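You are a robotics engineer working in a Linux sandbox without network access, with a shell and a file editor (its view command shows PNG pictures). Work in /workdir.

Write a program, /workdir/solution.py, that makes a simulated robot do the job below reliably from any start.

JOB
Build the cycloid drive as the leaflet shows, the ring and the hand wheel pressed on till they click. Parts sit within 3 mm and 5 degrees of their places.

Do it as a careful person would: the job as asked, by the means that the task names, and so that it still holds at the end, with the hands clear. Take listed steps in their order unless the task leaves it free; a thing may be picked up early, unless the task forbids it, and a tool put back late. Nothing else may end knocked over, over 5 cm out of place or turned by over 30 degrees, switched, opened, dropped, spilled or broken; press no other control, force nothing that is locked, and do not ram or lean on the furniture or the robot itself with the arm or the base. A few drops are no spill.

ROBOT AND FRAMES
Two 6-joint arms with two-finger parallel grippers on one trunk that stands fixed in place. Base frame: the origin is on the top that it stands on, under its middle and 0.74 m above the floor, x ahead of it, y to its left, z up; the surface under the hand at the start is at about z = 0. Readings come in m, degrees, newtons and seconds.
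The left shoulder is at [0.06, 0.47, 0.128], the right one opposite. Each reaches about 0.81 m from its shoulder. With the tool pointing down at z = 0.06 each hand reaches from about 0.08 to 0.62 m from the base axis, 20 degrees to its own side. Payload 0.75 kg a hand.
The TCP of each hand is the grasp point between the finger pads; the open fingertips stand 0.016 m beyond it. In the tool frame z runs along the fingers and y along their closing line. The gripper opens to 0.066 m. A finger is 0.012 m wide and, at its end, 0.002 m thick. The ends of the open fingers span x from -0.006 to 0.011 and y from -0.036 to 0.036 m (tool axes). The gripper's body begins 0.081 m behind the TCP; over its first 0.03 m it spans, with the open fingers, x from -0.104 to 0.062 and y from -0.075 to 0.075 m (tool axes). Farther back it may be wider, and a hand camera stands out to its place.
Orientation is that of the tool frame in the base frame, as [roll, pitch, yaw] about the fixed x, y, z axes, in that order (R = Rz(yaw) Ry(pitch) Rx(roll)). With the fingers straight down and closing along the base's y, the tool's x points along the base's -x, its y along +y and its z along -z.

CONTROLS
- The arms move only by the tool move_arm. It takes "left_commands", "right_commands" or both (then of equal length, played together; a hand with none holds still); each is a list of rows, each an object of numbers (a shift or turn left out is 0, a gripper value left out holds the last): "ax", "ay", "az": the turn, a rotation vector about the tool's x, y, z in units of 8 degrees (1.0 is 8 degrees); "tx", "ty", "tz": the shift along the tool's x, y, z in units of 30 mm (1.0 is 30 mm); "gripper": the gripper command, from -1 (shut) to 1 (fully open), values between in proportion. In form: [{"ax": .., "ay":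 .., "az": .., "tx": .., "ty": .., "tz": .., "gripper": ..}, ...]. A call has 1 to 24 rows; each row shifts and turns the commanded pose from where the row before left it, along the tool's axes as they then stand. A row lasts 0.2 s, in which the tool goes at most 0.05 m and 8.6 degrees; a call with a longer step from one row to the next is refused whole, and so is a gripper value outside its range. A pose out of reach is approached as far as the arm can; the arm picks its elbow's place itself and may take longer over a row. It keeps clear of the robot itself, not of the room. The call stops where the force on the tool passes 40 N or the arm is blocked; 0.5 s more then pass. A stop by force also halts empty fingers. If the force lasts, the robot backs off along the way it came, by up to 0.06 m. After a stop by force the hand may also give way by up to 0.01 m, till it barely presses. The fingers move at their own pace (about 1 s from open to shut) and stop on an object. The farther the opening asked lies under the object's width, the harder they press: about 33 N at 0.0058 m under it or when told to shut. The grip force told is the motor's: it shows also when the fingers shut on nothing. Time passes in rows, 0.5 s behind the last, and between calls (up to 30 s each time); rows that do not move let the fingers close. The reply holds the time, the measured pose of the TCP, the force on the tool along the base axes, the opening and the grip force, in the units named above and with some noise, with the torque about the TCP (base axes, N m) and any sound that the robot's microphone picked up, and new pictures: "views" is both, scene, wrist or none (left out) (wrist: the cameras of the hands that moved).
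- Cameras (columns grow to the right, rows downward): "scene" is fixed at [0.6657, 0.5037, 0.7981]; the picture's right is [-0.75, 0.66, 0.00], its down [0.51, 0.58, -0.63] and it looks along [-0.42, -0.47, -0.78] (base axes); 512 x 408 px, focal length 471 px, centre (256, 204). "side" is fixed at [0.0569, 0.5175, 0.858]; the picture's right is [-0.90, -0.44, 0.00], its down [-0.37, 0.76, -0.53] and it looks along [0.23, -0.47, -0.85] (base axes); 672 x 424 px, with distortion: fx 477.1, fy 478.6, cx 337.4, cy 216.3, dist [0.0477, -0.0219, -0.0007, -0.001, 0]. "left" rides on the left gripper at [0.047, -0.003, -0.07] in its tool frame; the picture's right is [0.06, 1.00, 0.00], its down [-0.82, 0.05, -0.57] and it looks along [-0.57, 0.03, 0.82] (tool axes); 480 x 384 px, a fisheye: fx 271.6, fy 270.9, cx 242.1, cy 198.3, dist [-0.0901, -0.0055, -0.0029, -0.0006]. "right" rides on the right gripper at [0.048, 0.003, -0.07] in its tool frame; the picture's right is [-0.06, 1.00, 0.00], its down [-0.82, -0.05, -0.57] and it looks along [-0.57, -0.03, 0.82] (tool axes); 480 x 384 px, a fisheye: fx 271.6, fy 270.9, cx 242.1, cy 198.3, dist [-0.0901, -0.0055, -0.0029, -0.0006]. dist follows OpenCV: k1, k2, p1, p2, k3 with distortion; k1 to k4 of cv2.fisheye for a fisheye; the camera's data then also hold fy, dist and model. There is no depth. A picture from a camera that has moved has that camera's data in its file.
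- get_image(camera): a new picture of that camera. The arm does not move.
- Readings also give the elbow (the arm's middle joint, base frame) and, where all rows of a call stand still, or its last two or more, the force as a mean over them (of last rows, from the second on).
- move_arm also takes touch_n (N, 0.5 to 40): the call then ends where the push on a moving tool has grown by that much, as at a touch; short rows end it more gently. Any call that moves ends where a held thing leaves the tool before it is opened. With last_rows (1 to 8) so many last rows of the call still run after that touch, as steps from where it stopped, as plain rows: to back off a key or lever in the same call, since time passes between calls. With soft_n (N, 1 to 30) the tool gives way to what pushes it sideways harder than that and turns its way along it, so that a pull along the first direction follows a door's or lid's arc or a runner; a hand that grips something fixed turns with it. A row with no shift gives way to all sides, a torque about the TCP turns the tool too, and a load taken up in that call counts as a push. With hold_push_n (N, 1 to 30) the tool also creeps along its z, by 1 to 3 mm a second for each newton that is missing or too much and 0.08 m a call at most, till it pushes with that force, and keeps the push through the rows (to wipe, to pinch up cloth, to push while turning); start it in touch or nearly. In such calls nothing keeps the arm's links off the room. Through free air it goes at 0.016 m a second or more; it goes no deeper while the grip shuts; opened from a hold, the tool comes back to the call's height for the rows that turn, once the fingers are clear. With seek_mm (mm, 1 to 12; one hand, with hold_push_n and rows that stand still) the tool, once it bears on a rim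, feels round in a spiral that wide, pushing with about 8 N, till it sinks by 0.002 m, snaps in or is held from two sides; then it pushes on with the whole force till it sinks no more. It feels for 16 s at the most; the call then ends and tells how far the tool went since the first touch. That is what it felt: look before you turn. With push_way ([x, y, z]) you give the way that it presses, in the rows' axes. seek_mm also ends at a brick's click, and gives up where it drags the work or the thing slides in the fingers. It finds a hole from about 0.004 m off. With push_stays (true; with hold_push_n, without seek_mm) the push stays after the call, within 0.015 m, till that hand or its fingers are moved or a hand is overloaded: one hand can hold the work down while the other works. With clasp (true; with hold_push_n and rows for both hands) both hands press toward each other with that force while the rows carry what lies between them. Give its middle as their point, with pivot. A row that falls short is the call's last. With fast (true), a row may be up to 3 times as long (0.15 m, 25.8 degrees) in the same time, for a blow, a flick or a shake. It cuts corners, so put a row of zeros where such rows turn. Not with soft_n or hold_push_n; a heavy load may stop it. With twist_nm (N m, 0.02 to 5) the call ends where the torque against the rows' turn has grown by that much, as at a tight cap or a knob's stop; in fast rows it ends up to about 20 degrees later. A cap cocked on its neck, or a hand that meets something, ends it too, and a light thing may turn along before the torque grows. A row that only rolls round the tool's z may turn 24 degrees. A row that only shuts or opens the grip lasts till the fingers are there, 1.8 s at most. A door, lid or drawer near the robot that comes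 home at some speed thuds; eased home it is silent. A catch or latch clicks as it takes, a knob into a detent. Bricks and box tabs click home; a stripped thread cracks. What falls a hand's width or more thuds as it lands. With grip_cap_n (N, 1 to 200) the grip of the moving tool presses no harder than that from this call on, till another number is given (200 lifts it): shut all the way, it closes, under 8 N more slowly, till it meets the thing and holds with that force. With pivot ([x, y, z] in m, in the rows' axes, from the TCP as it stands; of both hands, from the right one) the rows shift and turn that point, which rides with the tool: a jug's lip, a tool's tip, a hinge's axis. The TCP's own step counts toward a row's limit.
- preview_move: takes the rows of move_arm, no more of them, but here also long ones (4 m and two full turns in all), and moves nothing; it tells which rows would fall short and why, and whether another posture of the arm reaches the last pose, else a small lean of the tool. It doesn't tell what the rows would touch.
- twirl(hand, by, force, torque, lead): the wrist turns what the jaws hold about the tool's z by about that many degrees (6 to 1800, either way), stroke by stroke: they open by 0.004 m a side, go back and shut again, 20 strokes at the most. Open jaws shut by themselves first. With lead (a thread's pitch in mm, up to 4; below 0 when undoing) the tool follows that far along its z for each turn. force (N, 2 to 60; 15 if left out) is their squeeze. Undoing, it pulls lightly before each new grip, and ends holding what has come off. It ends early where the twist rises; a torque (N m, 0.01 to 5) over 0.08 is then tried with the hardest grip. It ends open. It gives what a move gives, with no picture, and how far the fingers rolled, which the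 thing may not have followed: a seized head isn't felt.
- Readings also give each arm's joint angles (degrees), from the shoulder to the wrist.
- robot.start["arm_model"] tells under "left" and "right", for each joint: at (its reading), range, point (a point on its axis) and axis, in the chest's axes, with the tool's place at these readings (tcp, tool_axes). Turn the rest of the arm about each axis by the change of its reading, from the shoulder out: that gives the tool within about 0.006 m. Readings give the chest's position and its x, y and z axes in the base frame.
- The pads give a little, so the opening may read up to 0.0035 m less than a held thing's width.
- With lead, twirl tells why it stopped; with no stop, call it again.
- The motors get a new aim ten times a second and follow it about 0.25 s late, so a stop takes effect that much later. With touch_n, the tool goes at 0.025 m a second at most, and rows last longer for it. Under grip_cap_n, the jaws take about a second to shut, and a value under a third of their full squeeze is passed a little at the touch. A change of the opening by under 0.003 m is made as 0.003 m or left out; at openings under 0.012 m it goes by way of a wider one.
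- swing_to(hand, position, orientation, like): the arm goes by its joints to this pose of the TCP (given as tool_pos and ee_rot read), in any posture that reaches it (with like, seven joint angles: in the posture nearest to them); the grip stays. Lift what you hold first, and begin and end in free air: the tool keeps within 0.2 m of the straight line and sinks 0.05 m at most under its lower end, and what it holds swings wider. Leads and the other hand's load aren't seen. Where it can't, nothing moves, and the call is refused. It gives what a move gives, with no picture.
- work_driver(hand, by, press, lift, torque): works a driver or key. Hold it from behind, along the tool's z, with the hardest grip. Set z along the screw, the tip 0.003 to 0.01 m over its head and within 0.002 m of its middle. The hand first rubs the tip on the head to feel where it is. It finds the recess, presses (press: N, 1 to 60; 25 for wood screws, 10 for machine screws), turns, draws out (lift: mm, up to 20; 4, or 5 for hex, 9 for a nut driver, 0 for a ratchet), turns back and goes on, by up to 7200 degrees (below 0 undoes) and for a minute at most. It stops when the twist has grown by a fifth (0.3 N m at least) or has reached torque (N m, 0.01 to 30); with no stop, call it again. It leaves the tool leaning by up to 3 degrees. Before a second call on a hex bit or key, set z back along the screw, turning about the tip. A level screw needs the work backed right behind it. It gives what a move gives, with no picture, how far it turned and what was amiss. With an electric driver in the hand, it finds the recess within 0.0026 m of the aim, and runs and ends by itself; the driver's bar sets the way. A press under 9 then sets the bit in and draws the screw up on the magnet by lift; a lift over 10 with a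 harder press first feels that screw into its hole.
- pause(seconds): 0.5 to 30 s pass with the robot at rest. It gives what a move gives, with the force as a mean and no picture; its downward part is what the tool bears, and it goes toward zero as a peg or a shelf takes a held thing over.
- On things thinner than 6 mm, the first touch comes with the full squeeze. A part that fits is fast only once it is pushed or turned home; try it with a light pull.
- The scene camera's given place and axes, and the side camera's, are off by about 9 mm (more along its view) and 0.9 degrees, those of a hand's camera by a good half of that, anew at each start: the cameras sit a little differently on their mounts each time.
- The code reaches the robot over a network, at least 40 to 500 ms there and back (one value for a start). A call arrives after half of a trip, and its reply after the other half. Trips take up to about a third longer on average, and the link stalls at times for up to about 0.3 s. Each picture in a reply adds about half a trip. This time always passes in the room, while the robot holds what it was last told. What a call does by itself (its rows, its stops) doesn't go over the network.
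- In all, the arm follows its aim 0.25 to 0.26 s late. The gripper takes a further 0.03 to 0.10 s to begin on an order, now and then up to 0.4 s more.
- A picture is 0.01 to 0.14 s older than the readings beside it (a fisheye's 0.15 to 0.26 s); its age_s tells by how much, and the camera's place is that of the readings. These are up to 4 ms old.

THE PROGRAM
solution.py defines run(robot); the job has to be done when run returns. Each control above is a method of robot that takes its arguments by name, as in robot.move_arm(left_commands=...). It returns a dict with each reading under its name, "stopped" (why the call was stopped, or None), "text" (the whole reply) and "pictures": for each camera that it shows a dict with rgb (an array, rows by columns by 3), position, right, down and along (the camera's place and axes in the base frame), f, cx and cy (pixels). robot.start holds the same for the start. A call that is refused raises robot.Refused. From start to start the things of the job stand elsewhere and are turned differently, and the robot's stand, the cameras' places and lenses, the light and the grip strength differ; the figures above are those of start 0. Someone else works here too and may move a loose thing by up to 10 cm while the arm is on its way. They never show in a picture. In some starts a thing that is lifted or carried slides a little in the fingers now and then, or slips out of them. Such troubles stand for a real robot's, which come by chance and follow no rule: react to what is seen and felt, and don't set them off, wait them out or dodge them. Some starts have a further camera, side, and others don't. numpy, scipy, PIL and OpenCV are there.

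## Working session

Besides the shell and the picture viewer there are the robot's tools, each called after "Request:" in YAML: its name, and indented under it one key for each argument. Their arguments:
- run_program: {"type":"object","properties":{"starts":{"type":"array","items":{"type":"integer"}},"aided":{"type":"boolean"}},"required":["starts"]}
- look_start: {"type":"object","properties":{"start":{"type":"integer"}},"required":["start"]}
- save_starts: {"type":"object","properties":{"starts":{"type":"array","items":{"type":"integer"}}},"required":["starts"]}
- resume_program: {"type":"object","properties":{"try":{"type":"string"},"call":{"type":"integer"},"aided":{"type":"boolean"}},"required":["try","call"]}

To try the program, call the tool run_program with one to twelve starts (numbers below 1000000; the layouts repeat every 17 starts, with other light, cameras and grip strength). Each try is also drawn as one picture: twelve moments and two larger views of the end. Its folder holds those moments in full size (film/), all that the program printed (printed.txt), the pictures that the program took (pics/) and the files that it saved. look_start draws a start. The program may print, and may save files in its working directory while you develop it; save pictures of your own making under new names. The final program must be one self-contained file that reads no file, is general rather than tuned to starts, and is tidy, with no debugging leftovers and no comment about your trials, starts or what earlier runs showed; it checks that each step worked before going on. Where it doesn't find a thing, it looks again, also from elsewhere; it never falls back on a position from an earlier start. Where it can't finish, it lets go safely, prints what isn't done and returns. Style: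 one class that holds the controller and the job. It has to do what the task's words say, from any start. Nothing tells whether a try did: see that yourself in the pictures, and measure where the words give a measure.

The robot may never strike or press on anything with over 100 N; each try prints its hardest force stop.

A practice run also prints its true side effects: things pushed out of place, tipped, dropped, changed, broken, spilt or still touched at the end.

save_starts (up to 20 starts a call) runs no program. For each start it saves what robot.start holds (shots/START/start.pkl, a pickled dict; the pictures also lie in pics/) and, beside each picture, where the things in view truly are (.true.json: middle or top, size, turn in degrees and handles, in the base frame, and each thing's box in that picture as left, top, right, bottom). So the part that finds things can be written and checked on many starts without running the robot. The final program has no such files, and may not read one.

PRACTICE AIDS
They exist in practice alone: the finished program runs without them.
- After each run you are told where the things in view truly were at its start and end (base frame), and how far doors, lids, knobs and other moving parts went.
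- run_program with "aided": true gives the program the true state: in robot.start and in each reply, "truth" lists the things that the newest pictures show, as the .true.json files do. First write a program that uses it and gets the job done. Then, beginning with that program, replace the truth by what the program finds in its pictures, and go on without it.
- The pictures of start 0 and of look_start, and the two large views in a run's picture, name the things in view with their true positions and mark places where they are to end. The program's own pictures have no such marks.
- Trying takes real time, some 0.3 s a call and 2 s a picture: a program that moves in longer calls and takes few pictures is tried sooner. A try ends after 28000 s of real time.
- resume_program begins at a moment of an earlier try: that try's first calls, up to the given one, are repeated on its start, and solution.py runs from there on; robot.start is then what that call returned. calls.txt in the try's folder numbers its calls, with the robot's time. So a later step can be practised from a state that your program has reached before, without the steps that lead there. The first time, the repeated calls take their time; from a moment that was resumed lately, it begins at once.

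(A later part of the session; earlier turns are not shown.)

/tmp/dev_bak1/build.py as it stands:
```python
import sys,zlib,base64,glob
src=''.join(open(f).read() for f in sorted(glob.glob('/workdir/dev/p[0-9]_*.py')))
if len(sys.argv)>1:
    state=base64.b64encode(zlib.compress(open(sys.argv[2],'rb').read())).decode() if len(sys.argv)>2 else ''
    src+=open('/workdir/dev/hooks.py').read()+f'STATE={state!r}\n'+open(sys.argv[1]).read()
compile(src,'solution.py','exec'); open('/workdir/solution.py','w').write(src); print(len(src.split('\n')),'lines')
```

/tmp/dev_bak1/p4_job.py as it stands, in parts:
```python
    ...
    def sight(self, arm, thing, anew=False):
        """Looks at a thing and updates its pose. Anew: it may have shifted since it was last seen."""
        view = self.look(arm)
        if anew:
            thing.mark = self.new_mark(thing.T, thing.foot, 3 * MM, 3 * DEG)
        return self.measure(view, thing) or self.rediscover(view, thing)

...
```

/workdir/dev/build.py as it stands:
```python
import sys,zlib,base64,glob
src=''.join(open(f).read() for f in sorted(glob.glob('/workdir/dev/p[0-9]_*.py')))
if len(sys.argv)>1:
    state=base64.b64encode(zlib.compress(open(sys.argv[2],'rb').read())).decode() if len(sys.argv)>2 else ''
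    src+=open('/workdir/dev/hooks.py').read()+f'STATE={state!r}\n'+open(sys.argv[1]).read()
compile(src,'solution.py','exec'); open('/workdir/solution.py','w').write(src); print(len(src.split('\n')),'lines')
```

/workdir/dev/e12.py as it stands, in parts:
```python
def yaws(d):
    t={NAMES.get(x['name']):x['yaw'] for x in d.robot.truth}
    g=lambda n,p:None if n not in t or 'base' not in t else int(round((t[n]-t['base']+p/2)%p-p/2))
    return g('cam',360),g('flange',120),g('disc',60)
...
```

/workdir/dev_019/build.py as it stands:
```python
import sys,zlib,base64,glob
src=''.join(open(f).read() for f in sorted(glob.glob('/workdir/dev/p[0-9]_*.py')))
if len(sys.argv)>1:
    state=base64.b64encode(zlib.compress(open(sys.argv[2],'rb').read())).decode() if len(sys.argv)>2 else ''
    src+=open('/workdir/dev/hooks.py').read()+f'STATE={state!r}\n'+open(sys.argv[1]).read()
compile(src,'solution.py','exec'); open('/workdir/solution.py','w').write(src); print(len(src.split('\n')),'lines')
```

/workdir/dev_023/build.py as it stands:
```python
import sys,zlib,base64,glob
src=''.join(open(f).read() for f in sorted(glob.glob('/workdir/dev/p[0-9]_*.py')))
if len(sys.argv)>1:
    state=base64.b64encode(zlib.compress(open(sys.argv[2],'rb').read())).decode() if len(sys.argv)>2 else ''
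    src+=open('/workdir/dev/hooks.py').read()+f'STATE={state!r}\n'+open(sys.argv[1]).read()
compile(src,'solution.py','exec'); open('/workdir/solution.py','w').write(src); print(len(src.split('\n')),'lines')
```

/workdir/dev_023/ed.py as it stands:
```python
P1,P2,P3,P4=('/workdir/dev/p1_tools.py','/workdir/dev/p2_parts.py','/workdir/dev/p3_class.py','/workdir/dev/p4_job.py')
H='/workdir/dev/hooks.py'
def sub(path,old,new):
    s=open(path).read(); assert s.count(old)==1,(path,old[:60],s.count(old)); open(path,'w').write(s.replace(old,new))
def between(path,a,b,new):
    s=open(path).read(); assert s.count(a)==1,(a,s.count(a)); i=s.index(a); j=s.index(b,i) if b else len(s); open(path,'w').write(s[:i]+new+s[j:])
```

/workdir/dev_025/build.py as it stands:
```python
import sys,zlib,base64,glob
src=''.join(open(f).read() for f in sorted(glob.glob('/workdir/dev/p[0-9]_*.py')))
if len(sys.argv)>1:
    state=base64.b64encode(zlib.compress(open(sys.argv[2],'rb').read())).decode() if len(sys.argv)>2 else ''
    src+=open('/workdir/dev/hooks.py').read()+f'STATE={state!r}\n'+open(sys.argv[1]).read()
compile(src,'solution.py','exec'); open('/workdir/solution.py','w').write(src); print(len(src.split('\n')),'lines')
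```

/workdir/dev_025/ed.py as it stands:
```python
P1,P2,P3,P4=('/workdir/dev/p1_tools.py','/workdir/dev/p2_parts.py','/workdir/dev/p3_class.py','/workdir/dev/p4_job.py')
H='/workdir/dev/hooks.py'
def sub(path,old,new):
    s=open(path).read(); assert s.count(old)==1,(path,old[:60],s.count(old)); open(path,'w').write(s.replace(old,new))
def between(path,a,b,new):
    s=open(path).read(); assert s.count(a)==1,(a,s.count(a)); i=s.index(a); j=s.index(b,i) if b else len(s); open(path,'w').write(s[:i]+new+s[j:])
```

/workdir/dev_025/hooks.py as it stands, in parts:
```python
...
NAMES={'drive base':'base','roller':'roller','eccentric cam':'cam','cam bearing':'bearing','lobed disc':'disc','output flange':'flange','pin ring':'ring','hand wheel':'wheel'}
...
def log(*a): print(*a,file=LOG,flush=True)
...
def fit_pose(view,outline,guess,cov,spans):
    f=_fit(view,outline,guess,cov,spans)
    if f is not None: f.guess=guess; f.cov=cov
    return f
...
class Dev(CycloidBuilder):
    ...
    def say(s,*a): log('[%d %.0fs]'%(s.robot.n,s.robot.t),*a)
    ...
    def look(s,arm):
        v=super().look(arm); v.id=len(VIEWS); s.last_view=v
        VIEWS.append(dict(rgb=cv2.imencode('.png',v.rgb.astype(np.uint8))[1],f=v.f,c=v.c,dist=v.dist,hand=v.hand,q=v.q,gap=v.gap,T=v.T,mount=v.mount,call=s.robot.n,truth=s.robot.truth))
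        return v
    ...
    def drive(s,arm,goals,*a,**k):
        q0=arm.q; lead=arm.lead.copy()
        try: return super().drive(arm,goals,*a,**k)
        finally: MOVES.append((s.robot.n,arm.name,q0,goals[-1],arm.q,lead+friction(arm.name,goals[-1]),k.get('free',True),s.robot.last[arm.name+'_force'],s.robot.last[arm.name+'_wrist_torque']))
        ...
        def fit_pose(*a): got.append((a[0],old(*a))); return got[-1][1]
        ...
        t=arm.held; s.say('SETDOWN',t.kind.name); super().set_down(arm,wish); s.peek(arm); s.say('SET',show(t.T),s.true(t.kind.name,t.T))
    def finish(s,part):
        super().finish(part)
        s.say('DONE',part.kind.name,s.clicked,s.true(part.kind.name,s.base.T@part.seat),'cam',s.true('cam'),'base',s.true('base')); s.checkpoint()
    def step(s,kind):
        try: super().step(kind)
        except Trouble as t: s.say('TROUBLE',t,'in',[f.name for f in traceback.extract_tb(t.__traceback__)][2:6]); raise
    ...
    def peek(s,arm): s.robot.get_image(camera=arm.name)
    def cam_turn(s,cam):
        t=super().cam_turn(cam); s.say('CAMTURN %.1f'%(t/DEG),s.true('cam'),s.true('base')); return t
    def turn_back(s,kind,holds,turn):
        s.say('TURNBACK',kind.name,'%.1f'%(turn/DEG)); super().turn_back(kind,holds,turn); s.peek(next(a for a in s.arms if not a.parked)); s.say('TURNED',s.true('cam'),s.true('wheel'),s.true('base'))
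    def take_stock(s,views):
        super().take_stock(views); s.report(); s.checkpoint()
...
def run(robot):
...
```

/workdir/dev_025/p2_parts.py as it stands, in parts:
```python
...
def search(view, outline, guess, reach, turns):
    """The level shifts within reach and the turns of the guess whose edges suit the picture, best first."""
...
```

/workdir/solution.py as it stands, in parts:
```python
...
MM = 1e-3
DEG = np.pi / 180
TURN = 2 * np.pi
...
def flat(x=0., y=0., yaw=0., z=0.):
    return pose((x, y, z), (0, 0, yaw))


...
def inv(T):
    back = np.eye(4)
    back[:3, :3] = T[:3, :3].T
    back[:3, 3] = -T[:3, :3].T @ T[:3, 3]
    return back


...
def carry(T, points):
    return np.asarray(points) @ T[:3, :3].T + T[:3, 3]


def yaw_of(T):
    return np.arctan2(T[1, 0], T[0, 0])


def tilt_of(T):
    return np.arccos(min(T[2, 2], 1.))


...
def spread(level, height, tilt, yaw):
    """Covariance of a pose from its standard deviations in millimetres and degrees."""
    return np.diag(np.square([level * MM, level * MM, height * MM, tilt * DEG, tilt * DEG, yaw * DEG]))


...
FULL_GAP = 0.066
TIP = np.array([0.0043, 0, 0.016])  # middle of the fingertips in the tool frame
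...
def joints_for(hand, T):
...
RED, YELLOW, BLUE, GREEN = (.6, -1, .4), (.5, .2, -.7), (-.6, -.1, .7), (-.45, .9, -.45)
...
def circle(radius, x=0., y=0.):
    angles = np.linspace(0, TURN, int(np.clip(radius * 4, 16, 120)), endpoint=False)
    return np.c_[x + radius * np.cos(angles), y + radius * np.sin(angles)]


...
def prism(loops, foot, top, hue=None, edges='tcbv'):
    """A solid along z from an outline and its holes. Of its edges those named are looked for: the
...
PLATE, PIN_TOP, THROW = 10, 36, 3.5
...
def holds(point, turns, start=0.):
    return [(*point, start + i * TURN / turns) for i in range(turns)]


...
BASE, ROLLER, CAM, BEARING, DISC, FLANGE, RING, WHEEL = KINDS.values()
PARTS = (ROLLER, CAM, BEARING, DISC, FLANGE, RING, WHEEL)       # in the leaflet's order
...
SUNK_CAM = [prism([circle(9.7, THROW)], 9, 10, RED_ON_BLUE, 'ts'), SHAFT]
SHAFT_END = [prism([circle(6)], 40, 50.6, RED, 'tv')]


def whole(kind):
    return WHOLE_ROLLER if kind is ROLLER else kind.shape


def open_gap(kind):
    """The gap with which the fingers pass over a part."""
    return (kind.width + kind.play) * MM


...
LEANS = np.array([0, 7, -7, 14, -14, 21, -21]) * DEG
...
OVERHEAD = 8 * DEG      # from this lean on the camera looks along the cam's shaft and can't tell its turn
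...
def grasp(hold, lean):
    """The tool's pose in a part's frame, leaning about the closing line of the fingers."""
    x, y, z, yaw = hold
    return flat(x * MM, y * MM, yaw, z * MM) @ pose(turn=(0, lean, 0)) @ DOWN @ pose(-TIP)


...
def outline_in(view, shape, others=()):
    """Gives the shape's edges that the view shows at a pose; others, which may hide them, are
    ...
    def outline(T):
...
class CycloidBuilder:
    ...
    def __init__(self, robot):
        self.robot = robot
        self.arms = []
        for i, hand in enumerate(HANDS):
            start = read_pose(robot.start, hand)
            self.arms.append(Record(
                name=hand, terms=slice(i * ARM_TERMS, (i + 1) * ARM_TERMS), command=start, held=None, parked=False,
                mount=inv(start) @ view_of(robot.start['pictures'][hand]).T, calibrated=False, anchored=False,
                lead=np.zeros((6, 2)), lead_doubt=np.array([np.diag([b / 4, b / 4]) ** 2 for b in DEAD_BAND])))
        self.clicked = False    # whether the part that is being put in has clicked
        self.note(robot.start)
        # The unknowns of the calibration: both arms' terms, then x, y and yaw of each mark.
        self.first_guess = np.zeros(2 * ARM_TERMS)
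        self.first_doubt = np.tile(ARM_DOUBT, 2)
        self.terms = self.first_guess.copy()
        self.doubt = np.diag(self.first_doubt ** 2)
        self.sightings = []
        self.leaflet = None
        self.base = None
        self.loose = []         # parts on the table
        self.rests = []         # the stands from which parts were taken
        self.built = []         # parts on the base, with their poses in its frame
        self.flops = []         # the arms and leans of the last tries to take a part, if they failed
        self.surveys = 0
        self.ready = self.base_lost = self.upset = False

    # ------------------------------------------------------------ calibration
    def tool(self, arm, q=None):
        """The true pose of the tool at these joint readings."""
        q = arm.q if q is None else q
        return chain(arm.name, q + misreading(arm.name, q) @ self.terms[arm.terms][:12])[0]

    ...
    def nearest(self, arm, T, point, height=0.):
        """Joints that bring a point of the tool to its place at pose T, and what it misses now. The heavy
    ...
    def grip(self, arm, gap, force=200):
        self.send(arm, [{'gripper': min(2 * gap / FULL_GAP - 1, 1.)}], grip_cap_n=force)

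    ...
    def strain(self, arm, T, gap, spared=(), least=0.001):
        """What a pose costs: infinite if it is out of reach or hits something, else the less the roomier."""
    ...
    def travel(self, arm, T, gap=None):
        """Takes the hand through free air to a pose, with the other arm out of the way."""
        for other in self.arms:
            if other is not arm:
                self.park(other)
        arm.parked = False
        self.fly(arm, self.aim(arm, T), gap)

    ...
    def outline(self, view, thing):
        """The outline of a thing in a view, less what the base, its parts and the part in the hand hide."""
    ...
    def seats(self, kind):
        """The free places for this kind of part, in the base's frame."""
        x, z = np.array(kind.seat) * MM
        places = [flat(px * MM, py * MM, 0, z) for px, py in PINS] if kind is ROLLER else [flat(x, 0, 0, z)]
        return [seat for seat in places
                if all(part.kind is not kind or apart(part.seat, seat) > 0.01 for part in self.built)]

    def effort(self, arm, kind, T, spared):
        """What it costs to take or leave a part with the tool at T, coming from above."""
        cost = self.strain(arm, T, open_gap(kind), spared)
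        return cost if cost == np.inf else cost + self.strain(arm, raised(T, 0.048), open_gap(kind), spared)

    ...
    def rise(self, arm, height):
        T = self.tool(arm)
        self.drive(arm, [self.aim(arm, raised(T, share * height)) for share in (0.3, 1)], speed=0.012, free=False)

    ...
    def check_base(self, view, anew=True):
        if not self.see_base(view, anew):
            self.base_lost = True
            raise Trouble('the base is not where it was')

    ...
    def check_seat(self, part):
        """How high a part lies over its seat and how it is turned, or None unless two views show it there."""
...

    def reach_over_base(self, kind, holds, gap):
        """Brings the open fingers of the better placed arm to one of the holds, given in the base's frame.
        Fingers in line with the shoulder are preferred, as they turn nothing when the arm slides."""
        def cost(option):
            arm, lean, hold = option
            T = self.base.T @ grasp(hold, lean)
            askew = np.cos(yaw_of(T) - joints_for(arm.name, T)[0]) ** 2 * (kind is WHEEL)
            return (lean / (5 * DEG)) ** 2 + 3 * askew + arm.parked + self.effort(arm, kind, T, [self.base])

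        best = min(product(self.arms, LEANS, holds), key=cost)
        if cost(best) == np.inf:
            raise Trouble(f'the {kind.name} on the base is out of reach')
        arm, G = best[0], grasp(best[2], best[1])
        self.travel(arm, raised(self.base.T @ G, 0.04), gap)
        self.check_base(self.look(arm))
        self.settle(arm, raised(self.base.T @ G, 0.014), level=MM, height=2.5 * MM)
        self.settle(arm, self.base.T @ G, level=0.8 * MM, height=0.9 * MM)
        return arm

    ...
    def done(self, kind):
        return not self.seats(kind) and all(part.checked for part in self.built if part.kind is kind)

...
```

```bash
cd /workdir; cat > /tmp/ed1.py <<'E'
exec(open('/workdir/dev/ed.py').read())
between(P4,"    def reach_over_base(","        best = min(product(self.arms, LEANS, holds), key=cost)",'''    def reach_over_base(self, kind, holds, gap, turns=(0,)):
        """Brings the open fingers of the better placed arm to one of the holds, given in the base's frame,
        with room for the turns. Fingers in line with the shoulder don't turn the wheel when the arm slides;
        fingers in line with the cam's throw don't push the disc round."""
        sweep = np.unique(np.linspace(min(0, *turns), max(0, *turns), 4))

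        def cost(option):
            arm, lean, hold = option
            T = self.base.T @ grasp(hold, lean)
            askew = (np.cos(yaw_of(T) - joints_for(arm.name, T)[0]) ** 2 * (kind is WHEEL)
                     + np.cos(hold[3]) ** 2 * (kind is CAM))
            efforts = [self.effort(arm, kind, self.base.T @ flat(yaw=turn) @ grasp(hold, lean), [self.base])
                       for turn in sweep]
            return (lean / (5 * DEG)) ** 2 + 3 * askew + arm.parked + max(efforts)

''')
between(P4,"    def cam_turn(","    def finish(",'''    def round_shaft(self):
        """Gives close views of the cam's shaft from four sides, one by one."""
        anew = True
        for yaw in np.arange(4) * TURN / 4:
            options = [(arm, self.base.T @ grasp((10 * np.cos(yaw), 10 * np.sin(yaw), 56, yaw), lean), lean)
                       for arm in self.arms for lean in LEANS[LEANS < OVERHEAD]]
            costs = [self.strain(arm, T, FULL_GAP, [self.base]) + 9 * arm.parked + 5 * abs(lean)
                     for arm, T, lean in options]
            if min(costs) < np.inf:
                arm, T, _ = options[np.argmin(costs)]
                self.travel(arm, T, FULL_GAP)
                view = self.look(arm)
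                self.check_base(view, anew)
                anew = False
                yield view

    def built_part(self, kind):
        return next(part for part in self.built if part.kind is kind)

    def cam_turn(self):
        """By how much the cam is turned from its place, while its eccentric is still in sight."""
        turns = []
        for view in self.round_shaft():
            guess = inv(view.T) @ self.base.T @ self.built_part(CAM).seat
            fit = fit_pose(view, outline_in(view, SUNK_CAM), guess, spread(1.5, 0.2, 0.05, 20), (7, 5, 3, 2, 2))
            if fit and fit.share > 0.55:
                turns.append(yaw_of(inv(guess) @ fit.T))
        return np.mean(turns) if turns else 0.

    def disc_throw(self):
        """The way from the middle of the shaft to that of the disc in the base's frame, or None."""
        disc, throws = self.built_part(DISC), []
        for view in self.round_shaft():
            base = inv(view.T) @ self.base.T
            fits = [fit_pose(view, outline_in(view, SHAFT_END), base, spread(1, 0.05, 0.05, 0.1), (5, 3, 2, 2)),
                    fit_pose(view, self.outline(view, disc), base @ disc.seat, spread(1.5, 0.1, 0.1, 5),
                             (7, 5, 3, 2, 2))]
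            if all(fit and fit.share > 0.55 for fit in fits):
                throws.append(carry(inv(base), fits[1].T[:3, 3]) - carry(inv(base), fits[0].T[:3, 3]))
        return np.mean(throws, 0) if len(throws) > 2 else None

    def turn(self, kind, holds, *turns):
        """Grips a part on the base's axis by one of the holds and brings it to each of the turns in order."""
        arm = self.reach_over_base(kind, holds, open_gap(kind), turns)
        self.grip(arm, 0)
        start = inv(self.base.T) @ self.tool(arm)
        for turn in turns:
            goal, _ = self.nearest(arm, self.base.T @ flat(yaw=turn) @ start, TIP, 2 * MM)
            self.drive(arm, [goal], free=False)
        self.grip(arm, open_gap(kind))
        self.rise(arm, 0.04)
        self.grip(arm, FULL_GAP)

    def true_cam(self):
        """The bearing and the disc turn the light cam as they go on, so it is turned back by its shaft."""
        for allowed in np.array([0.9, 1.1, 1.3, 1.5, 2]) * DEG:
            turn = self.cam_turn()
            if abs(turn) < allowed:
                return
            self.turn(CAM, SHAFT_HOLDS, -turn)

    def true_hidden_cam(self):
        """The flange hides the cam and may have turned it too. The disc shows by how much: it trails the
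        cam by the same play either way, so the cam is rocked to both sides and back to the true middle."""
        sideways = []
        for turns in ((-ROCK, ROCK), (-2 * ROCK,)):
            self.turn(CAM, SHAFT_HOLDS, *turns)
            self.rocked += turns[-1]
            throw = self.disc_throw()
            sideways += [] if throw is None else [carry(flat(yaw=-self.rocked), throw)[1]]
        error = np.mean(sideways) / (THROW * MM) if len(sideways) == 2 else 0
        back = -self.rocked - error
        self.turn(CAM, SHAFT_HOLDS, back + FLANGE_PLAY, back)
        self.rocked = 0

    def true_wheel(self, wheel, seen, wish):
        """The wheel takes the cam along if it turns as it is pressed on, so it is turned back as it was."""
        for _ in range(3):
            if seen is None or abs(seen.turn - wish) < 1.5 * DEG:
                return
            self.turn(WHEEL, holds((0, 0, 47), 8, seen.turn), wish - seen.turn)
            seen = self.check_seat(wheel)

''')
sub(P2,"SHAFT_END = [prism([circle(6)], 40, 50.6, RED, 'tv')]\n","""SHAFT_END = [prism([circle(6)], 40, 50.6, RED, 'tv')]

SHAFT_HOLDS = holds((0, 0, 41), 12)     # on the base, over the flange
ROCK = 20 * DEG                         # a turn of the cam to either side that takes up the disc's play
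FLANGE_PLAY = 3.5 * DEG                 # how far from its middle a turning cam drags the flange along
""")
sub(P3,"        self.surveys = 0\n","        self.surveys = 0\n        self.rocked = 0.        # how far the cam has been turned aside on purpose\n")
sub(H,"""    def cam_turn(s,cam):
        t=super().cam_turn(cam);""","""    def cam_turn(s):
        t=super().cam_turn();""")
between(H,"    def turn_back(","    def take_stock(",'''    def yaws(s):
        t={NAMES.get(x['name']):x['yaw'] for x in s.robot.truth}
        g=lambda n,p:None if n not in t or 'base' not in t else int(round((t[n]-t['base']+p/2)%p-p/2))
        return g('cam',360),g('flange',120),g('disc',60)
    def turn(s,kind,holds,*turns):
        super().turn(kind,holds,*turns); a=next(a for a in s.arms if not a.parked); s.peek(a)
        s.say('TURNED',repr(dict(kind=kind.name,turns=[round(float(t/DEG),2) for t in turns],ys=s.yaws(),roll=round(float(yaw_of(inv(s.base.T)@s.tool(a))/DEG-turns[-1]/DEG),2),lean=round(float(180-tilt_of(s.tool(a))/DEG)))))
    def round_shaft(s):
        s.rs=[]
        for v in super().round_shaft():
            s.rs.append((v.id,len(FITS)-1)); yield v
    def disc_throw(s):
        t=super().disc_throw(); s.say('THROW',repr(dict(views=s.rs,rocked=round(float(s.rocked/DEG),2),ys=s.yaws(),throw=None if t is None else [round(float(x*1e3),3) for x in t[:2]]))); return t
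''')
E
python3 /tmp/ed1.py; cat > dev/e13.py <<'E'
def experiment(d):
    global ROCK,FLANGE_PLAY
    for kind in PARTS[:6]:
        patience=26+3*len(d.seats(kind)); d.clicked=False
        while not d.done(kind):
            if patience<0: return
            try: d.step(kind); patience-=1
            except Trouble: d.upset=True; patience-=4
    rng=np.random.default_rng(int(abs(d.base.T[0,3])*1e6))
    for i in range(12):
        ROCK=(20,13,30)[i%3]*DEG; FLANGE_PLAY=(3.5,5,2.5,3.5)[i//3]*DEG
        if i%2: d.turn(CAM,SHAFT_HOLDS,rng.uniform(-9,9)*DEG)
        d.say('CYCLE',repr(dict(rock=round(ROCK/DEG),play=round(FLANGE_PLAY/DEG,1),ys=d.yaws())))
        d.true_hidden_cam()
        if abs(d.yaws()[0] or 0)>25: return
    d.run()
E
python3 dev/build.py dev/e13.py; python3 -m pyflakes solution.py 2>&1 | head; grep -n "turn_back" dev/p*.py dev/hooks.py
```

```text
2115 lines
python3.13: No module named pyflakes
```

Request:
run_program:
  starts: [157,158,159,160,161,162,163,164]
  aided: true

```text
start 157: the program ran to its end; ended at 2773 s after 1499 calls; force stops 0; side effects: none; picture: runs/033_start157/film.png
truly, at the start (base frame, m): drive base middle [0.305, -0.044, 0.018], turned -92.0 degrees; roller middle [0.147, 0.016, 0.009], turned 165.0 degrees; roller middle [0.4, 0.064, 0.009], turned -36.0 degrees; roller middle [0.184, 0.208, 0.009], turned 169.0 degrees; roller middle [0.435, 0.261, 0.009], turned -14.0 degrees; roller middle [0.154, -0.097, 0.009], turned 79.0 degrees; roller middle [0.118, 0.232, 0.009], turned -105.0 degrees; roller middle [0.002, 0.207, 0.009], turned 141.0 degrees; eccentric cam middle [0.19, -0.047, 0.021], turned -172.0 degrees; cam bearing middle [0.266, -0.383, 0.005], turned 34.0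 degrees; lobed disc middle [0.341, -0.18, 0.014], turned -111.0 degrees; output flange middle [0.12, -0.205, 0.014], turned -114.0 degrees; pin ring middle [0.273, 0.147, 0.012], turned -90.0 degrees; hand wheel middle [0.298, -0.29, 0.009], turned -55.0 degrees; disc rest middle [0.341, -0.18, 0.005], turned -111.0 degrees; leaflet middle [0.538, -0.034, 0.133], turned -91.0 degrees
truly, at the end (base frame, m): drive base middle [0.305, -0.043, 0.018], turned -92.0 degrees; roller middle [0.261, -0.032, 0.019], turned -129.0 degrees; roller middle [0.303, -0.089, 0.019], turned -58.0 degrees; roller middle [0.326, -0.003, 0.019], turned -174.0 degrees; roller middle [0.349, -0.035, 0.019], turned -14.0 degrees; roller middle [0.339, -0.073, 0.019], turned 104.0 degrees; roller middle [0.269, -0.07, 0.019], turned 27.0 degrees; roller middle [0.287, -0.002, 0.019], turned -179.0 degrees; eccentric cam middle [0.305, -0.047, 0.031], turned -89.0 degrees; cam bearing middle [0.305, -0.047, 0.015], turned 67.0 degrees; lobed disc middle [0.305, -0.047, 0.015], turned -92.0 degrees; output flange middle [0.298, -0.043, 0.025], turned -92.0 degrees; pin ring middle [0.305, -0.043, 0.031], turned -40.0 degrees; hand wheel middle [0.305, -0.044, 0.049], turned -46.0 degrees; disc rest middle [0.34, -0.181, 0.005], turned -111.0 degrees; ring rest middle [0.273, 0.148, 0.005], turned -90.0 degrees
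The drive is built.
calls 1499 t 2772.4 real 2761 cpu 113

start 158: the program ran to its end; ended at 2950 s after 1509 calls; force stops 0; side effects: none; picture: runs/033_start158/film.png
truly, at the start (base frame, m): drive base middle [0.223, 0.058, 0.018], turned 86.0 degrees; roller middle [0.329, 0.066, 0.009], turned 170.0 degrees; roller middle [0.16, 0.206, 0.009], turned -66.0 degrees; roller middle [0.058, 0.06, 0.009], turned -34.0 degrees; roller middle [0.205, 0.231, 0.009], turned -78.0 degrees; roller middle [0.1, 0.025, 0.009], turned -68.0 degrees; roller middle [0.367, 0.098, 0.009], turned 84.0 degrees; roller middle [0.215, -0.043, 0.009], turned 95.0 degrees; eccentric cam middle [0.022, -0.104, 0.021], turned 168.0 degrees; cam bearing middle [0.359, -0.206, 0.005], turned 79.0 degrees; lobed disc middle [0.31, -0.092, 0.014], turned -122.0 degrees; output flange middle [0.142, -0.084, 0.014], turned 127.0 degrees; pin ring middle [0.316, 0.203, 0.012], turned -94.0 degrees; hand wheel middle [0.217, -0.178, 0.009], turned -102.0 degrees; disc rest middle [0.31, -0.092, 0.005], turned -122.0 degrees; ring rest middle [0.316, 0.203, 0.005], turned -94.0 degrees
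truly, at the end (base frame, m): drive base middle [0.223, 0.058, 0.018], turned 86.0 degrees; roller middle [0.266, 0.045, 0.019], turned 143.0 degrees; roller middle [0.189, 0.088, 0.019], turned -59.0 degrees; roller middle [0.201, 0.019, 0.019], turned -45.0 degrees; roller middle [0.226, 0.103, 0.019], turned -90.0 degrees; roller middle [0.24, 0.016, 0.019], turned -53.0 degrees; roller middle [0.26, 0.084, 0.019], turned 70.0 degrees; roller middle [0.178, 0.051, 0.019], turned 131.0 degrees; eccentric cam middle [0.223, 0.062, 0.031], turned 87.0 degrees; cam bearing middle [0.223, 0.062, 0.015], turned 117.0 degrees; lobed disc middle [0.223, 0.061, 0.015], turned -31.0 degrees; output flange middle [0.23, 0.058, 0.025], turned 89.0 degrees; pin ring middle [0.223, 0.058, 0.031], turned -119.0 degrees; hand wheel middle [0.223, 0.058, 0.049], turned -139.0 degrees; ring rest middle [0.315, 0.204, 0.005], turned -94.0 degrees; sample spool middle [0.09, 0.755, 0.026], turned 0.0 degrees
The drive is built.
calls 1509 t 2950.3 real 2776 cpu 118

start 159: the program ran to its end; ended at 2937 s after 1597 calls; force stops 0; side effects: none; picture: runs/033_start159/film.png
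truly, at the start (base frame, m): drive base middle [0.242, 0.017, 0.018], turned -170.0 degrees; roller middle [0.35, 0.308, 0.009], turned 133.0 degrees; roller middle [0.396, 0.268, 0.009], turned 162.0 degrees; roller middle [0.063, 0.1, 0.009], turned 73.0 degrees; roller middle [0.4, -0.051, 0.009], turned -110.0 degrees; roller middle [0.124, -0.067, 0.009], turned 73.0 degrees; roller middle [0.433, -0.119, 0.009], turned 22.0 degrees; roller middle [0.244, 0.135, 0.009], turned 73.0 degrees; eccentric cam middle [0.153, -0.365, 0.021], turned -102.0 degrees; cam bearing middle [0.351, -0.062, 0.005], turned -59.0 degrees; lobed disc middle [0.21, -0.223, 0.014], turned -79.0 degrees; output flange middle [0.343, -0.373, 0.014], turned 48.0 degrees; pin ring middle [0.398, 0.138, 0.012], turned -93.0 degrees; hand wheel middle [0.229, -0.132, 0.009], turned -134.0 degrees; leaflet middle [0.574, -0.063, 0.133], turned -91.0 degrees; disc rest middle [0.21, -0.223, 0.005], turned -79.0 degrees
truly, at the end (base frame, m): drive base middle [0.242, 0.017, 0.018], turned -170.0 degrees; roller middle [0.22, -0.023, 0.019], turned 89.0 degrees; roller middle [0.285, 0.005, 0.019], turned 133.0 degrees; roller middle [0.279, 0.043, 0.019], turned 102.0 degrees; roller middle [0.244, 0.062, 0.019], turned -110.0 degrees; roller middle [0.259, -0.025, 0.019], turned 118.0 degrees; roller middle [0.208, 0.047, 0.019], turned 42.0 degrees; roller middle [0.197, 0.009, 0.019], turned 66.0 degrees; eccentric cam middle [0.238, 0.016, 0.031], turned -165.0 degrees; cam bearing middle [0.238, 0.016, 0.015], turned -40.0 degrees; lobed disc middle [0.239, 0.016, 0.015], turned -49.0 degrees; output flange middle [0.247, 0.015, 0.025], turned 71.0 degrees; pin ring middle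 [0.242, 0.017, 0.031], turned -119.0 degrees; hand wheel middle [0.242, 0.017, 0.049], turned -124.0 degrees; disc rest middle [0.209, -0.224, 0.005], turned -79.0 degrees; sample spool middle [0.14, 0.705, 0.026], turned 0.0 degrees
The drive is built.
calls 1597 t 2936.7 real 2827 cpu 129

start 160: the program ran to its end; ended at 3309 s after 1640 calls; force stops 0; side effects: none; picture: runs/033_start160/film.png
truly, at the start (base frame, m): drive base middle [0.291, 0.091, 0.018], turned -77.0 degrees; roller middle [0.324, 0.378, 0.009], turned -138.0 degrees; roller middle [0.271, 0.211, 0.009], turned 27.0 degrees; roller middle [0.411, 0.034, 0.009], turned -37.0 degrees; roller middle [0.114, 0.024, 0.009], turned -24.0 degrees; roller middle [0.405, 0.142, 0.009], turned 4.0 degrees; roller middle [0.135, 0.108, 0.009], turned 100.0 degrees; roller middle [0.231, 0.211, 0.009], turned -5.0 degrees; eccentric cam middle [0.209, -0.281, 0.021], turned 95.0 degrees; cam bearing middle [0.341, -0.29, 0.005], turned -145.0 degrees; lobed disc middle [0.198, -0.075, 0.014], turned -101.0 degrees; output flange middle [0.164, -0.177, 0.014], turned 80.0 degrees; pin ring middle [0.416, 0.251, 0.012], turned -89.0 degrees; hand wheel middle [0.363, -0.186, 0.009], turned 126.0 degrees; ring rest middle [0.416, 0.251, 0.005], turned -89.0 degrees; disc rest middle [0.198, -0.075, 0.005], turned -101.0 degrees
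truly, at the end (base frame, m): drive base middle [0.29, 0.092, 0.018], turned -77.0 degrees; roller middle [0.331, 0.073, 0.019], turned -168.0 degrees; roller middle [0.299, 0.136, 0.019], turned 23.0 degrees; roller middle [0.262, 0.056, 0.019], turned -65.0 degrees; roller middle [0.244, 0.092, 0.019], turned -49.0 degrees; roller middle [0.3, 0.048, 0.019], turned -13.0 degrees; roller middle [0.261, 0.127, 0.019], turned 119.0 degrees; roller middle [0.33, 0.112, 0.019], turned 22.0 degrees; eccentric cam middle [0.291, 0.089, 0.031], turned -79.0 degrees; cam bearing middle [0.29, 0.088, 0.015], turned 24.0 degrees; lobed disc middle [0.29, 0.089, 0.015], turned -136.0 degrees; output flange middle [0.283, 0.09, 0.025], turned -76.0 degrees; pin ring middle [0.29, 0.092, 0.031], turned -77.0 degrees; hand wheel middle [0.29, 0.092, 0.049], turned -167.0 degrees; ring rest middle [0.417, 0.251, 0.005], turned -89.0 degrees; sample spool middle [0.14, 0.805, 0.026], turned 0.0 degrees
The drive is built.
calls 1640 t 3308.6 real 3032 cpu 124

start 161: the program ran to its end; ended at 3319 s after 1635 calls; force stops 0; side effects: none; picture: runs/033_start161/film.png
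truly, at the start (base frame, m): drive base middle [0.201, 0.106, 0.018], turned 176.0 degrees; roller middle [0.156, 0.003, 0.009], turned -52.0 degrees; roller middle [0.307, 0.162, 0.009], turned -140.0 degrees; roller middle [0.344, 0.039, 0.009], turned 45.0 degrees; roller middle [0.144, 0.286, 0.009], turned 105.0 degrees; roller middle [0.261, -0.009, 0.009], turned -177.0 degrees; roller middle [0.061, 0.05, 0.009], turned -55.0 degrees; roller middle [0.188, 0.344, 0.009], turned 5.0 degrees; eccentric cam middle [0.183, -0.252, 0.021], turned -59.0 degrees; cam bearing middle [0.338, -0.028, 0.005], turned 113.0 degrees; lobed disc middle [0.256, -0.16, 0.014], turned -90.0 degrees; output flange middle [0.026, -0.109, 0.014], turned -126.0 degrees; pin ring middle [0.27, 0.251, 0.012], turned -80.0 degrees; hand wheel middle [0.172, -0.126, 0.009], turned 84.0 degrees; leaflet middle [0.49, -0.016, 0.133], turned -90.0 degrees; disc rest middle [0.256, -0.16, 0.005], turned -90.0 degrees
truly, at the end (base frame, m): drive base middle [0.149, 0.123, 0.018], turned 175.0 degrees; roller middle [0.155, 0.078, 0.019], turned 15.0 degrees; roller middle [0.125, 0.161, 0.019], turned -175.0 degrees; roller middle [0.188, 0.1, 0.019], turned 31.0 degrees; roller middle [0.192, 0.139, 0.019], turned 100.0 degrees; roller middle [0.164, 0.166, 0.019], turned 141.0 degrees; roller middle [0.118, 0.09, 0.019], turned -59.0 degrees; roller middle [0.104, 0.128, 0.019], turned -24.0 degrees; eccentric cam middle [0.146, 0.124, 0.031], turned 171.0 degrees; cam bearing middle [0.146, 0.124, 0.015], turned 85.0 degrees; lobed disc middle [0.146, 0.124, 0.015], turned 56.0 degrees; output flange middle [0.15, 0.13, 0.025], turned 176.0 degrees; pin ring middle [0.149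, 0.123, 0.031], turned -134.0 degrees; hand wheel middle [0.149, 0.123, 0.049], turned 84.0 degrees; ring rest middle [0.269, 0.252, 0.005], turned -80.0 degrees; disc rest middle [0.256, -0.16, 0.005], turned -90.0 degrees
Trying again: the wheel does not go on.
The drive is built.
calls 1635 t 3318.8 real 3197 cpu 118

start 162: the program ran to its end; ended at 2531 s after 1491 calls; force stops 0; side effects: none; picture: runs/033_start162/film.png
truly, at the start (base frame, m): drive base middle [0.198, -0.041, 0.018], turned -81.0 degrees; roller middle [0.234, 0.187, 0.009], turned 123.0 degrees; roller middle [0.305, 0.185, 0.009], turned -145.0 degrees; roller middle [0.336, -0.042, 0.009], turned -103.0 degrees; roller middle [0.397, 0.268, 0.009], turned -56.0 degrees; roller middle [0.363, 0.036, 0.009], turned -137.0 degrees; roller middle [0.408, -0.176, 0.009], turned 139.0 degrees; roller middle [0.403, -0.04, 0.009], turned 115.0 degrees; eccentric cam middle [0.203, -0.292, 0.021], turned 123.0 degrees; cam bearing middle [0.349, -0.156, 0.005], turned 41.0 degrees; lobed disc middle [0.312, -0.257, 0.014], turned -60.0 degrees; output flange middle [0.152, -0.189, 0.014], turned 159.0 degrees; pin ring middle [0.465, 0.163, 0.012], turned -104.0 degrees; hand wheel middle [0.25, -0.439, 0.009], turned 156.0 degrees; ring rest middle [0.465, 0.163, 0.005], turned -104.0 degrees; disc rest middle [0.312, -0.257, 0.005], turned -60.0 degrees
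truly, at the end (base frame, m): drive base middle [0.198, -0.041, 0.018], turned -81.0 degrees; roller middle [0.24, -0.024, 0.019], turned 155.0 degrees; roller middle [0.211, 0.003, 0.019], turned -166.0 degrees; roller middle [0.238, -0.063, 0.019], turned -91.0 degrees; roller middle [0.153, -0.038, 0.019], turned -113.0 degrees; roller middle [0.172, -0.004, 0.019], turned -157.0 degrees; roller middle [0.167, -0.074, 0.019], turned -174.0 degrees; roller middle [0.205, -0.086, 0.019], turned 133.0 degrees; eccentric cam middle [0.199, -0.045, 0.031], turned -81.0 degrees; cam bearing middle [0.199, -0.044, 0.015], turned 60.0 degrees; lobed disc middle [0.198, -0.044, 0.015], turned -20.0 degrees; output flange middle [0.2, -0.035, 0.025], turned 160.0 degrees; pin ring middle [0.198, -0.041, 0.031], turned -132.0 degrees; hand wheel middle [0.198, -0.041, 0.049], turned -128.0 degrees; disc rest middle [0.313, -0.256, 0.005], turned -60.0 degrees; leaflet middle [0.364, 0.835, 0.083], turned -90.0 degrees
The drive is built.
calls 1491 t 2531.0 real 2537 cpu 115

start 163: the program ran to its end; ended at 3500 s after 1862 calls; force stops 1, the hardest at 40 N; side effects: none; picture: runs/033_start163/film.png
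truly, at the start (base frame, m): drive base middle [0.347, 0.024, 0.018], turned 88.0 degrees; roller middle [0.054, 0.237, 0.009], turned -1.0 degrees; roller middle [0.279, -0.122, 0.009], turned -20.0 degrees; roller middle [0.248, 0.289, 0.009], turned 91.0 degrees; roller middle [0.244, 0.157, 0.009], turned 92.0 degrees; roller middle [0.106, 0.022, 0.009], turned 12.0 degrees; roller middle [0.2, 0.068, 0.009], turned -60.0 degrees; roller middle [0.151, 0.371, 0.009], turned 172.0 degrees; eccentric cam middle [0.103, -0.213, 0.021], turned 7.0 degrees; cam bearing middle [0.158, -0.023, 0.005], turned -47.0 degrees; lobed disc middle [0.204, -0.14, 0.014], turned -104.0 degrees; output flange middle [0.383, -0.167, 0.014], turned 124.0 degrees; pin ring middle [0.34, 0.175, 0.012], turned -92.0 degrees; hand wheel middle [0.195, -0.26, 0.009], turned 113.0 degrees; disc rest middle [0.204, -0.14, 0.005], turned -104.0 degrees; leaflet middle [0.54, -0.016, 0.133], turned -89.0 degrees
truly, at the end (base frame, m): drive base middle [0.347, 0.024, 0.018], turned 88.0 degrees; roller middle [0.349, 0.069, 0.019], turned 6.0 degrees; roller middle [0.365, -0.018, 0.019], turned -126.0 degrees; roller middle [0.312, 0.054, 0.019], turned 82.0 degrees; roller middle [0.383, 0.051, 0.019], turned 75.0 degrees; roller middle [0.325, -0.016, 0.019], turned 99.0 degrees; roller middle [0.302, 0.016, 0.019], turned -19.0 degrees; roller middle [0.39, 0.012, 0.019], turned 6.0 degrees; eccentric cam middle [0.347, 0.028, 0.031], turned 85.0 degrees; cam bearing middle [0.347, 0.028, 0.015], turned 70.0 degrees; lobed disc middle [0.347, 0.027, 0.015], turned -29.0 degrees; output flange middle [0.343, 0.03, 0.025], turned -150.0 degrees; pin ring middle [0.347, 0.024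, 0.031], turned -169.0 degrees; hand wheel middle [0.347, 0.024, 0.049], turned 41.0 degrees; ring rest middle [0.339, 0.176, 0.005], turned -92.0 degrees; sample spool middle [0.09, 0.755, 0.026], turned 0.0 degrees
The drive is built.
calls 1862 t 3499.5 real 3329 cpu 144

start 164: the program ran to its end; ended at 2987 s after 1492 calls; force stops 0; side effects: none; picture: runs/033_start164/film.png
truly, at the start (base frame, m): drive base middle [0.329, -0.084, 0.018], turned -78.0 degrees; roller middle [0.155, 0.186, 0.009], turned -29.0 degrees; roller middle [0.268, 0.049, 0.009], turned -45.0 degrees; roller middle [0.356, 0.28, 0.009], turned 148.0 degrees; roller middle [0.165, -0.003, 0.009], turned 53.0 degrees; roller middle [0.277, 0.153, 0.009], turned -156.0 degrees; roller middle [0.123, 0.044, 0.009], turned -100.0 degrees; roller middle [0.285, 0.1, 0.009], turned 178.0 degrees; eccentric cam middle [0.166, 0.06, 0.021], turned -29.0 degrees; cam bearing middle [0.162, -0.146, 0.005], turned -17.0 degrees; lobed disc middle [0.259, -0.244, 0.014], turned -68.0 degrees; output flange middle [0.072, -0.197, 0.014], turned -124.0 degrees; pin ring middle [0.38, 0.146, 0.012], turned -113.0 degrees; hand wheel middle [0.12, -0.283, 0.009], turned 104.0 degrees; ring rest middle [0.38, 0.146, 0.005], turned -113.0 degrees; disc rest middle [0.259, -0.244, 0.005], turned -68.0 degrees
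truly, at the end (base frame, m): drive base middle [0.329, -0.084, 0.018], turned -78.0 degrees; roller middle [0.34, -0.04, 0.019], turned 69.0 degrees; roller middle [0.339, -0.128, 0.019], turned -33.0 degrees; roller middle [0.284, -0.083, 0.019], turned 166.0 degrees; roller middle [0.3, -0.119, 0.019], turned 22.0 degrees; roller middle [0.37, -0.065, 0.019], turned -116.0 degrees; roller middle [0.302, -0.048, 0.019], turned -116.0 degrees; roller middle [0.37, -0.104, 0.019], turned 152.0 degrees; eccentric cam middle [0.33, -0.088, 0.031], turned -79.0 degrees; cam bearing middle [0.33, -0.087, 0.015], turned -28.0 degrees; lobed disc middle [0.33, -0.087, 0.015], turned -78.0 degrees; output flange middle [0.331, -0.078, 0.025], turned 162.0 degrees; pin ring middle [0.329, -0.084, 0.031], turned -130.0 degrees; hand wheel middle [0.329, -0.084, 0.049], turned 101.0 degrees; disc rest middle [0.26, -0.243, 0.005], turned -69.0 degrees; ring rest middle [0.379, 0.146, 0.005], turned -113.0 degrees
The drive is built.
calls 1492 t 2986.6 real 2878 cpu 112
```

```bash
cd /workdir; python3 dev/build.py; cat > dev/rock.py <<'E'
import re,glob,sys,ast,numpy as np
def cycles(run):
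    out=[];c=None
    for l in open(run+'/log.txt'):
        m=re.search(r'\] (CYCLE|TURNED|THROW) (\{.*\})',l)
        if not m: continue
        k,d=m.group(1),ast.literal_eval(m.group(2))
        if k=='CYCLE': c=dict(d,turns=[],throws=[],run=run); out.append(c)
        elif c is not None and k=='TURNED' and len(c['turns'])<3: c['turns'].append(d)
        elif c is not None and k=='THROW': c['throws'].append(d)
    return [c for c in out if len(c['turns'])==3]
if __name__=='__main__':
    A=[]
    for run in sorted(glob.glob(f'runs/{sys.argv[1]}_start*')):
        cs=cycles(run); print(run[-3:],'roll',[round(t['roll']) for t in cs[0]['turns']],'lean',[t['lean'] for t in cs[0]['turns']],'views',[len(t['views']) for t in cs[0]['throws']])
        print('   cam0',[c['ys'][0] for c in cs]); print('   cam ',[c['turns'][2]['ys'][0] for c in cs]); print('   fl  ',[c['turns'][2]['ys'][1] for c in cs]); print('   disc',[c['turns'][2]['ys'][2] for c in cs])
        for c in cs:
            t=c['turns']; y=[c['ys'][0]]+[x['ys'][0] for x in t]
            A.append([c['rock'],c['play'],*t[2]['ys'],*[y[i+1]-y[i]-t[i]['turns'][-1] for i in range(3)]])
    A=np.array(A,float); rms=lambda x:np.sqrt((x**2).mean(0)).round(2)
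    for r in sorted(set(A[:,0])): print('rock',r,'mean',A[A[:,0]==r,2:].mean(0).round(2),'rms',rms(A[A[:,0]==r,2:]))
    for r in sorted(set(A[:,1])): print('play',r,'mean',A[A[:,1]==r,2:5].mean(0).round(2),'rms',rms(A[A[:,1]==r,2:5]))
E
python3 dev/rock.py 033; grep -B12 -A6 STOPPED runs/033_start163/log.txt | cut -c1-220
```

```text
1959 lines
157 roll [-90, -90, -90] lean [0, 0, 0] views [4, 4]
   cam0 [1, -1, 0, 9, 2, -6, 1, -6, -1, -9, 1, 7]
   cam  [1, 0, 2, 2, 3, 1, 2, -1, -1, 1, 1, 2]
   fl   [1, 1, 0, -4, -2, 1, 1, 3, 4, 1, 2, -1]
   disc [1, 2, 1, -2, -1, 3, 1, 1, 2, 2, 1, 0]
158 roll [-90, 90, -90] lean [1, 0, 0] views [4, 4]
   cam0 [1, 8, 1, -3, 0, 3, 1, 4, 3, -3, 1, 3]
   cam  [2, 1, 0, 0, 0, 1, 1, 3, 1, 1, 0, 1]
   fl   [2, 2, 3, 2, 2, 0, 3, 3, 2, 2, 2, 3]
   disc [2, 1, 2, 2, 3, 1, 2, 2, 1, 1, 2, 3]
159 roll [-90, 90, -90] lean [0, 0, 1] views [4, 4]
   cam0 [1, -6, -4, -10, -5, 6, 2, -9, 0, 3, 2, 6]
   cam  [0, -4, -1, -5, -1, 2, -1, 0, -1, 2, -1, 5]
   fl   [1, 0, 3, 5, 2, 0, 2, 2, 3, 0, 0, 1]
   disc [0, -1, 2, 2, 2, 0, 0, 0, 2, -1, -1, 1]
160 roll [-90, -90, -90] lean [0, 1, 0] views [4, 4]
   cam0 [3, 5, 0, 8, 4, -7, -1, 2, 1, -8, 0, -2]
   cam  [2, 0, 0, 4, 1, -1, 2, 1, 0, 0, 2, 0]
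   fl   [3, 0, 3, -2, -1, 3, 1, 3, 2, 2, 2, 1]
   disc [1, 1, 2, 0, 0, 2, 0, 2, 1, 2, 2, 1]
161 roll [-90, -90, -90] lean [1, 0, 0] views [4, 4]
   cam0 [-2, 5, 3, -3, -2, -6, -1, 6, 0, 8, 4, 2]
   cam  [-1, 3, 0, -2, 0, -1, 1, 0, -1, 4, 0, 0]
   fl   [3, -1, 1, 0, 1, 2, 1, 1, 1, 0, -1, 2]
   disc [1, 0, 1, 1, 1, 2, 0, 0, -1, -1, -1, 1]
162 roll [90, -90, -90] lean [0, 1, 0] views [4, 4]
   cam0 [1, 1, -1, -3, 0, -1, 0, -7, 0, 4, 1, 2]
   cam  [1, -1, 0, 0, 3, 0, 0, 0, 1, 1, 3, 1]
   fl   [0, 1, 3, 2, 4, 0, 3, 4, 1, 1, 0, 2]
   disc [0, 0, 2, 2, 3, 2, 1, 2, 1, 0, 0, 1]
163 roll [-90, 90, -90] lean [1, 1, 1] views [4, 4]
   cam0 [0, -3, -1, -4, 3, -6, 1, 2, 3, 2, 1, -2]
   cam  [1, -1, 1, 3, 2, 1, 1, 3, 1, 1, -1, -1]
   fl   [3, 2, 3, 1, 0, 0, 3, 3, 1, 1, 1, 3]
   disc [1, 1, 3, 2, 1, 2, 1, 1, 0, 0, 0, 3]
164 roll [-90, -90, -90] lean [0, 0, 1] views [4, 4]
   cam0 [0, 8, 2, -3, -1, -2, 0, 10, 1, 6, 1, 0]
   cam  [1, 2, -3, -1, -1, 0, 2, 1, -1, 1, -1, 0]
   fl   [0, -1, 0, -2, -2, -1, 1, -1, 0, 0, 0, 0]
   disc [0, 0, 0, 0, 0, 1, 0, -1, -1, -1, 0, 0]
rock 13.0 mean [0.53 1.   0.72 0.03 0.06 0.2 ] rms [1.72 1.92 1.36 0.4  0.5  0.54]
rock 20.0 mean [ 0.84  1.16  0.62 -0.09  0.06  0.22] rms [1.88 2.07 1.22 0.47 0.43 0.56]
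rock 30.0 mean [ 0.28  1.44  1.28 -0.12  0.03  0.14] rms [1.4  1.98 1.67 0.43 0.53 0.64]
play 2.5 mean [0.58 1.96 0.71] rms [1.35 2.32 1.21]
play 3.5 mean [0.58 1.19 0.79] rms [1.67 1.74 1.35]
play 5.0 mean [0.46 0.46 1.21] rms [1.97 2.11 1.74]
[581 1076s]   settle True 0 [-0.36 -0.16  0.81] [ 0.21 -0.04  0.17]
[582 1079s]   lower ring push 5: [ 0.36  0.13 -5.9 ] F [0.5, 0.0, 0.7] 
[583 1081s]   lower ring push 3: [ 0.18 -0.01  1.32] F [0.8, -1.7, 6.7] 
[588 1088s]   fit#177 acc base v140 0.93/231 d [ 0.01  0.41  1.04 -0.15 -0.22 -0.04] [346.1  20.3   1. ] yaw 87.3 tilt 0.3 TRUE [347.  24.   0.] yaw 88.0 tilt 0
[588 1088s]   fit#178 insp ring v140 0.94/392 d [-0.17 -0.23  1.72 -0.07 -0.4   0.1 ] [346.   19.9  30.7] yaw 35.9 tilt 0.6 TRUE [347.  24.  30.] yaw -67.0 tilt 0
[588 1088s] INSPECT ring [-0.2 -0.2  1.7] yaw 0.1 tilt 0.4
[591 1094s]   fit#179 acc base v141 0.93/244 d [-0.25  0.14  0.98 -0.16 -0.25 -0.12] [346.   20.1   1. ] yaw 87.1 tilt 0.3 TRUE [347.  24.   0.] yaw 88.0 tilt 0
[591 1094s]   fit#180 insp ring v141 0.88/426 d [-0.23 -0.19  1.83  0.27 -0.17 -0.06] [345.8  19.7  30.8] yaw 35.6 tilt 0.6 TRUE [347.  24.  30.] yaw -67.0 tilt 0
[591 1094s] INSPECT ring [-0.2 -0.2  1.8] yaw -0.1 tilt 0.3
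[594 1102s]   fit#181 acc base v142 0.91/225 d [-0.12 -0.31  0.72 -0.2  -0.17  0.1 ] [346.3  20.    0.7] yaw 87.2 tilt 0.3 TRUE [347.  24.   0.] yaw 88.0 tilt 0
[595 1103s]   settle True 1 [0.2  0.1  1.77] [ 0.11 -0.6  -0.03]
[597 1106s]   settle True 2 [ 0.58 -0.71 -0.03] [ 0.35 -0.24 -0.02]
  STOPPED 609 stopped in row 16 (left hand): the force on the tool passed its limit at 40 N (the readings are from after the stop); the commanded pose is now the measured one
  TEXT 609 stops so far: 1, the hardest at 40 N
  TEXT 609 stopped in row 16 (left hand): the force on the tool passed its limit at 40 N (the readings are from after the stop); the commanded pose is now the measured one
[609 1130s] TROUBLE the left arm was stopped: stopped in row 16 (left hand): the force on the tool passed its limit at 40 N (the readings are from after the stop); the commanded pose is now the measured one in ['finish',
  TEXT 610 stops so far: 1, the hardest at 40 N
  TEXT 611 stops so far: 1, the hardest at 40 N
  TEXT 612 stops so far: 1, the hardest at 40 N
```

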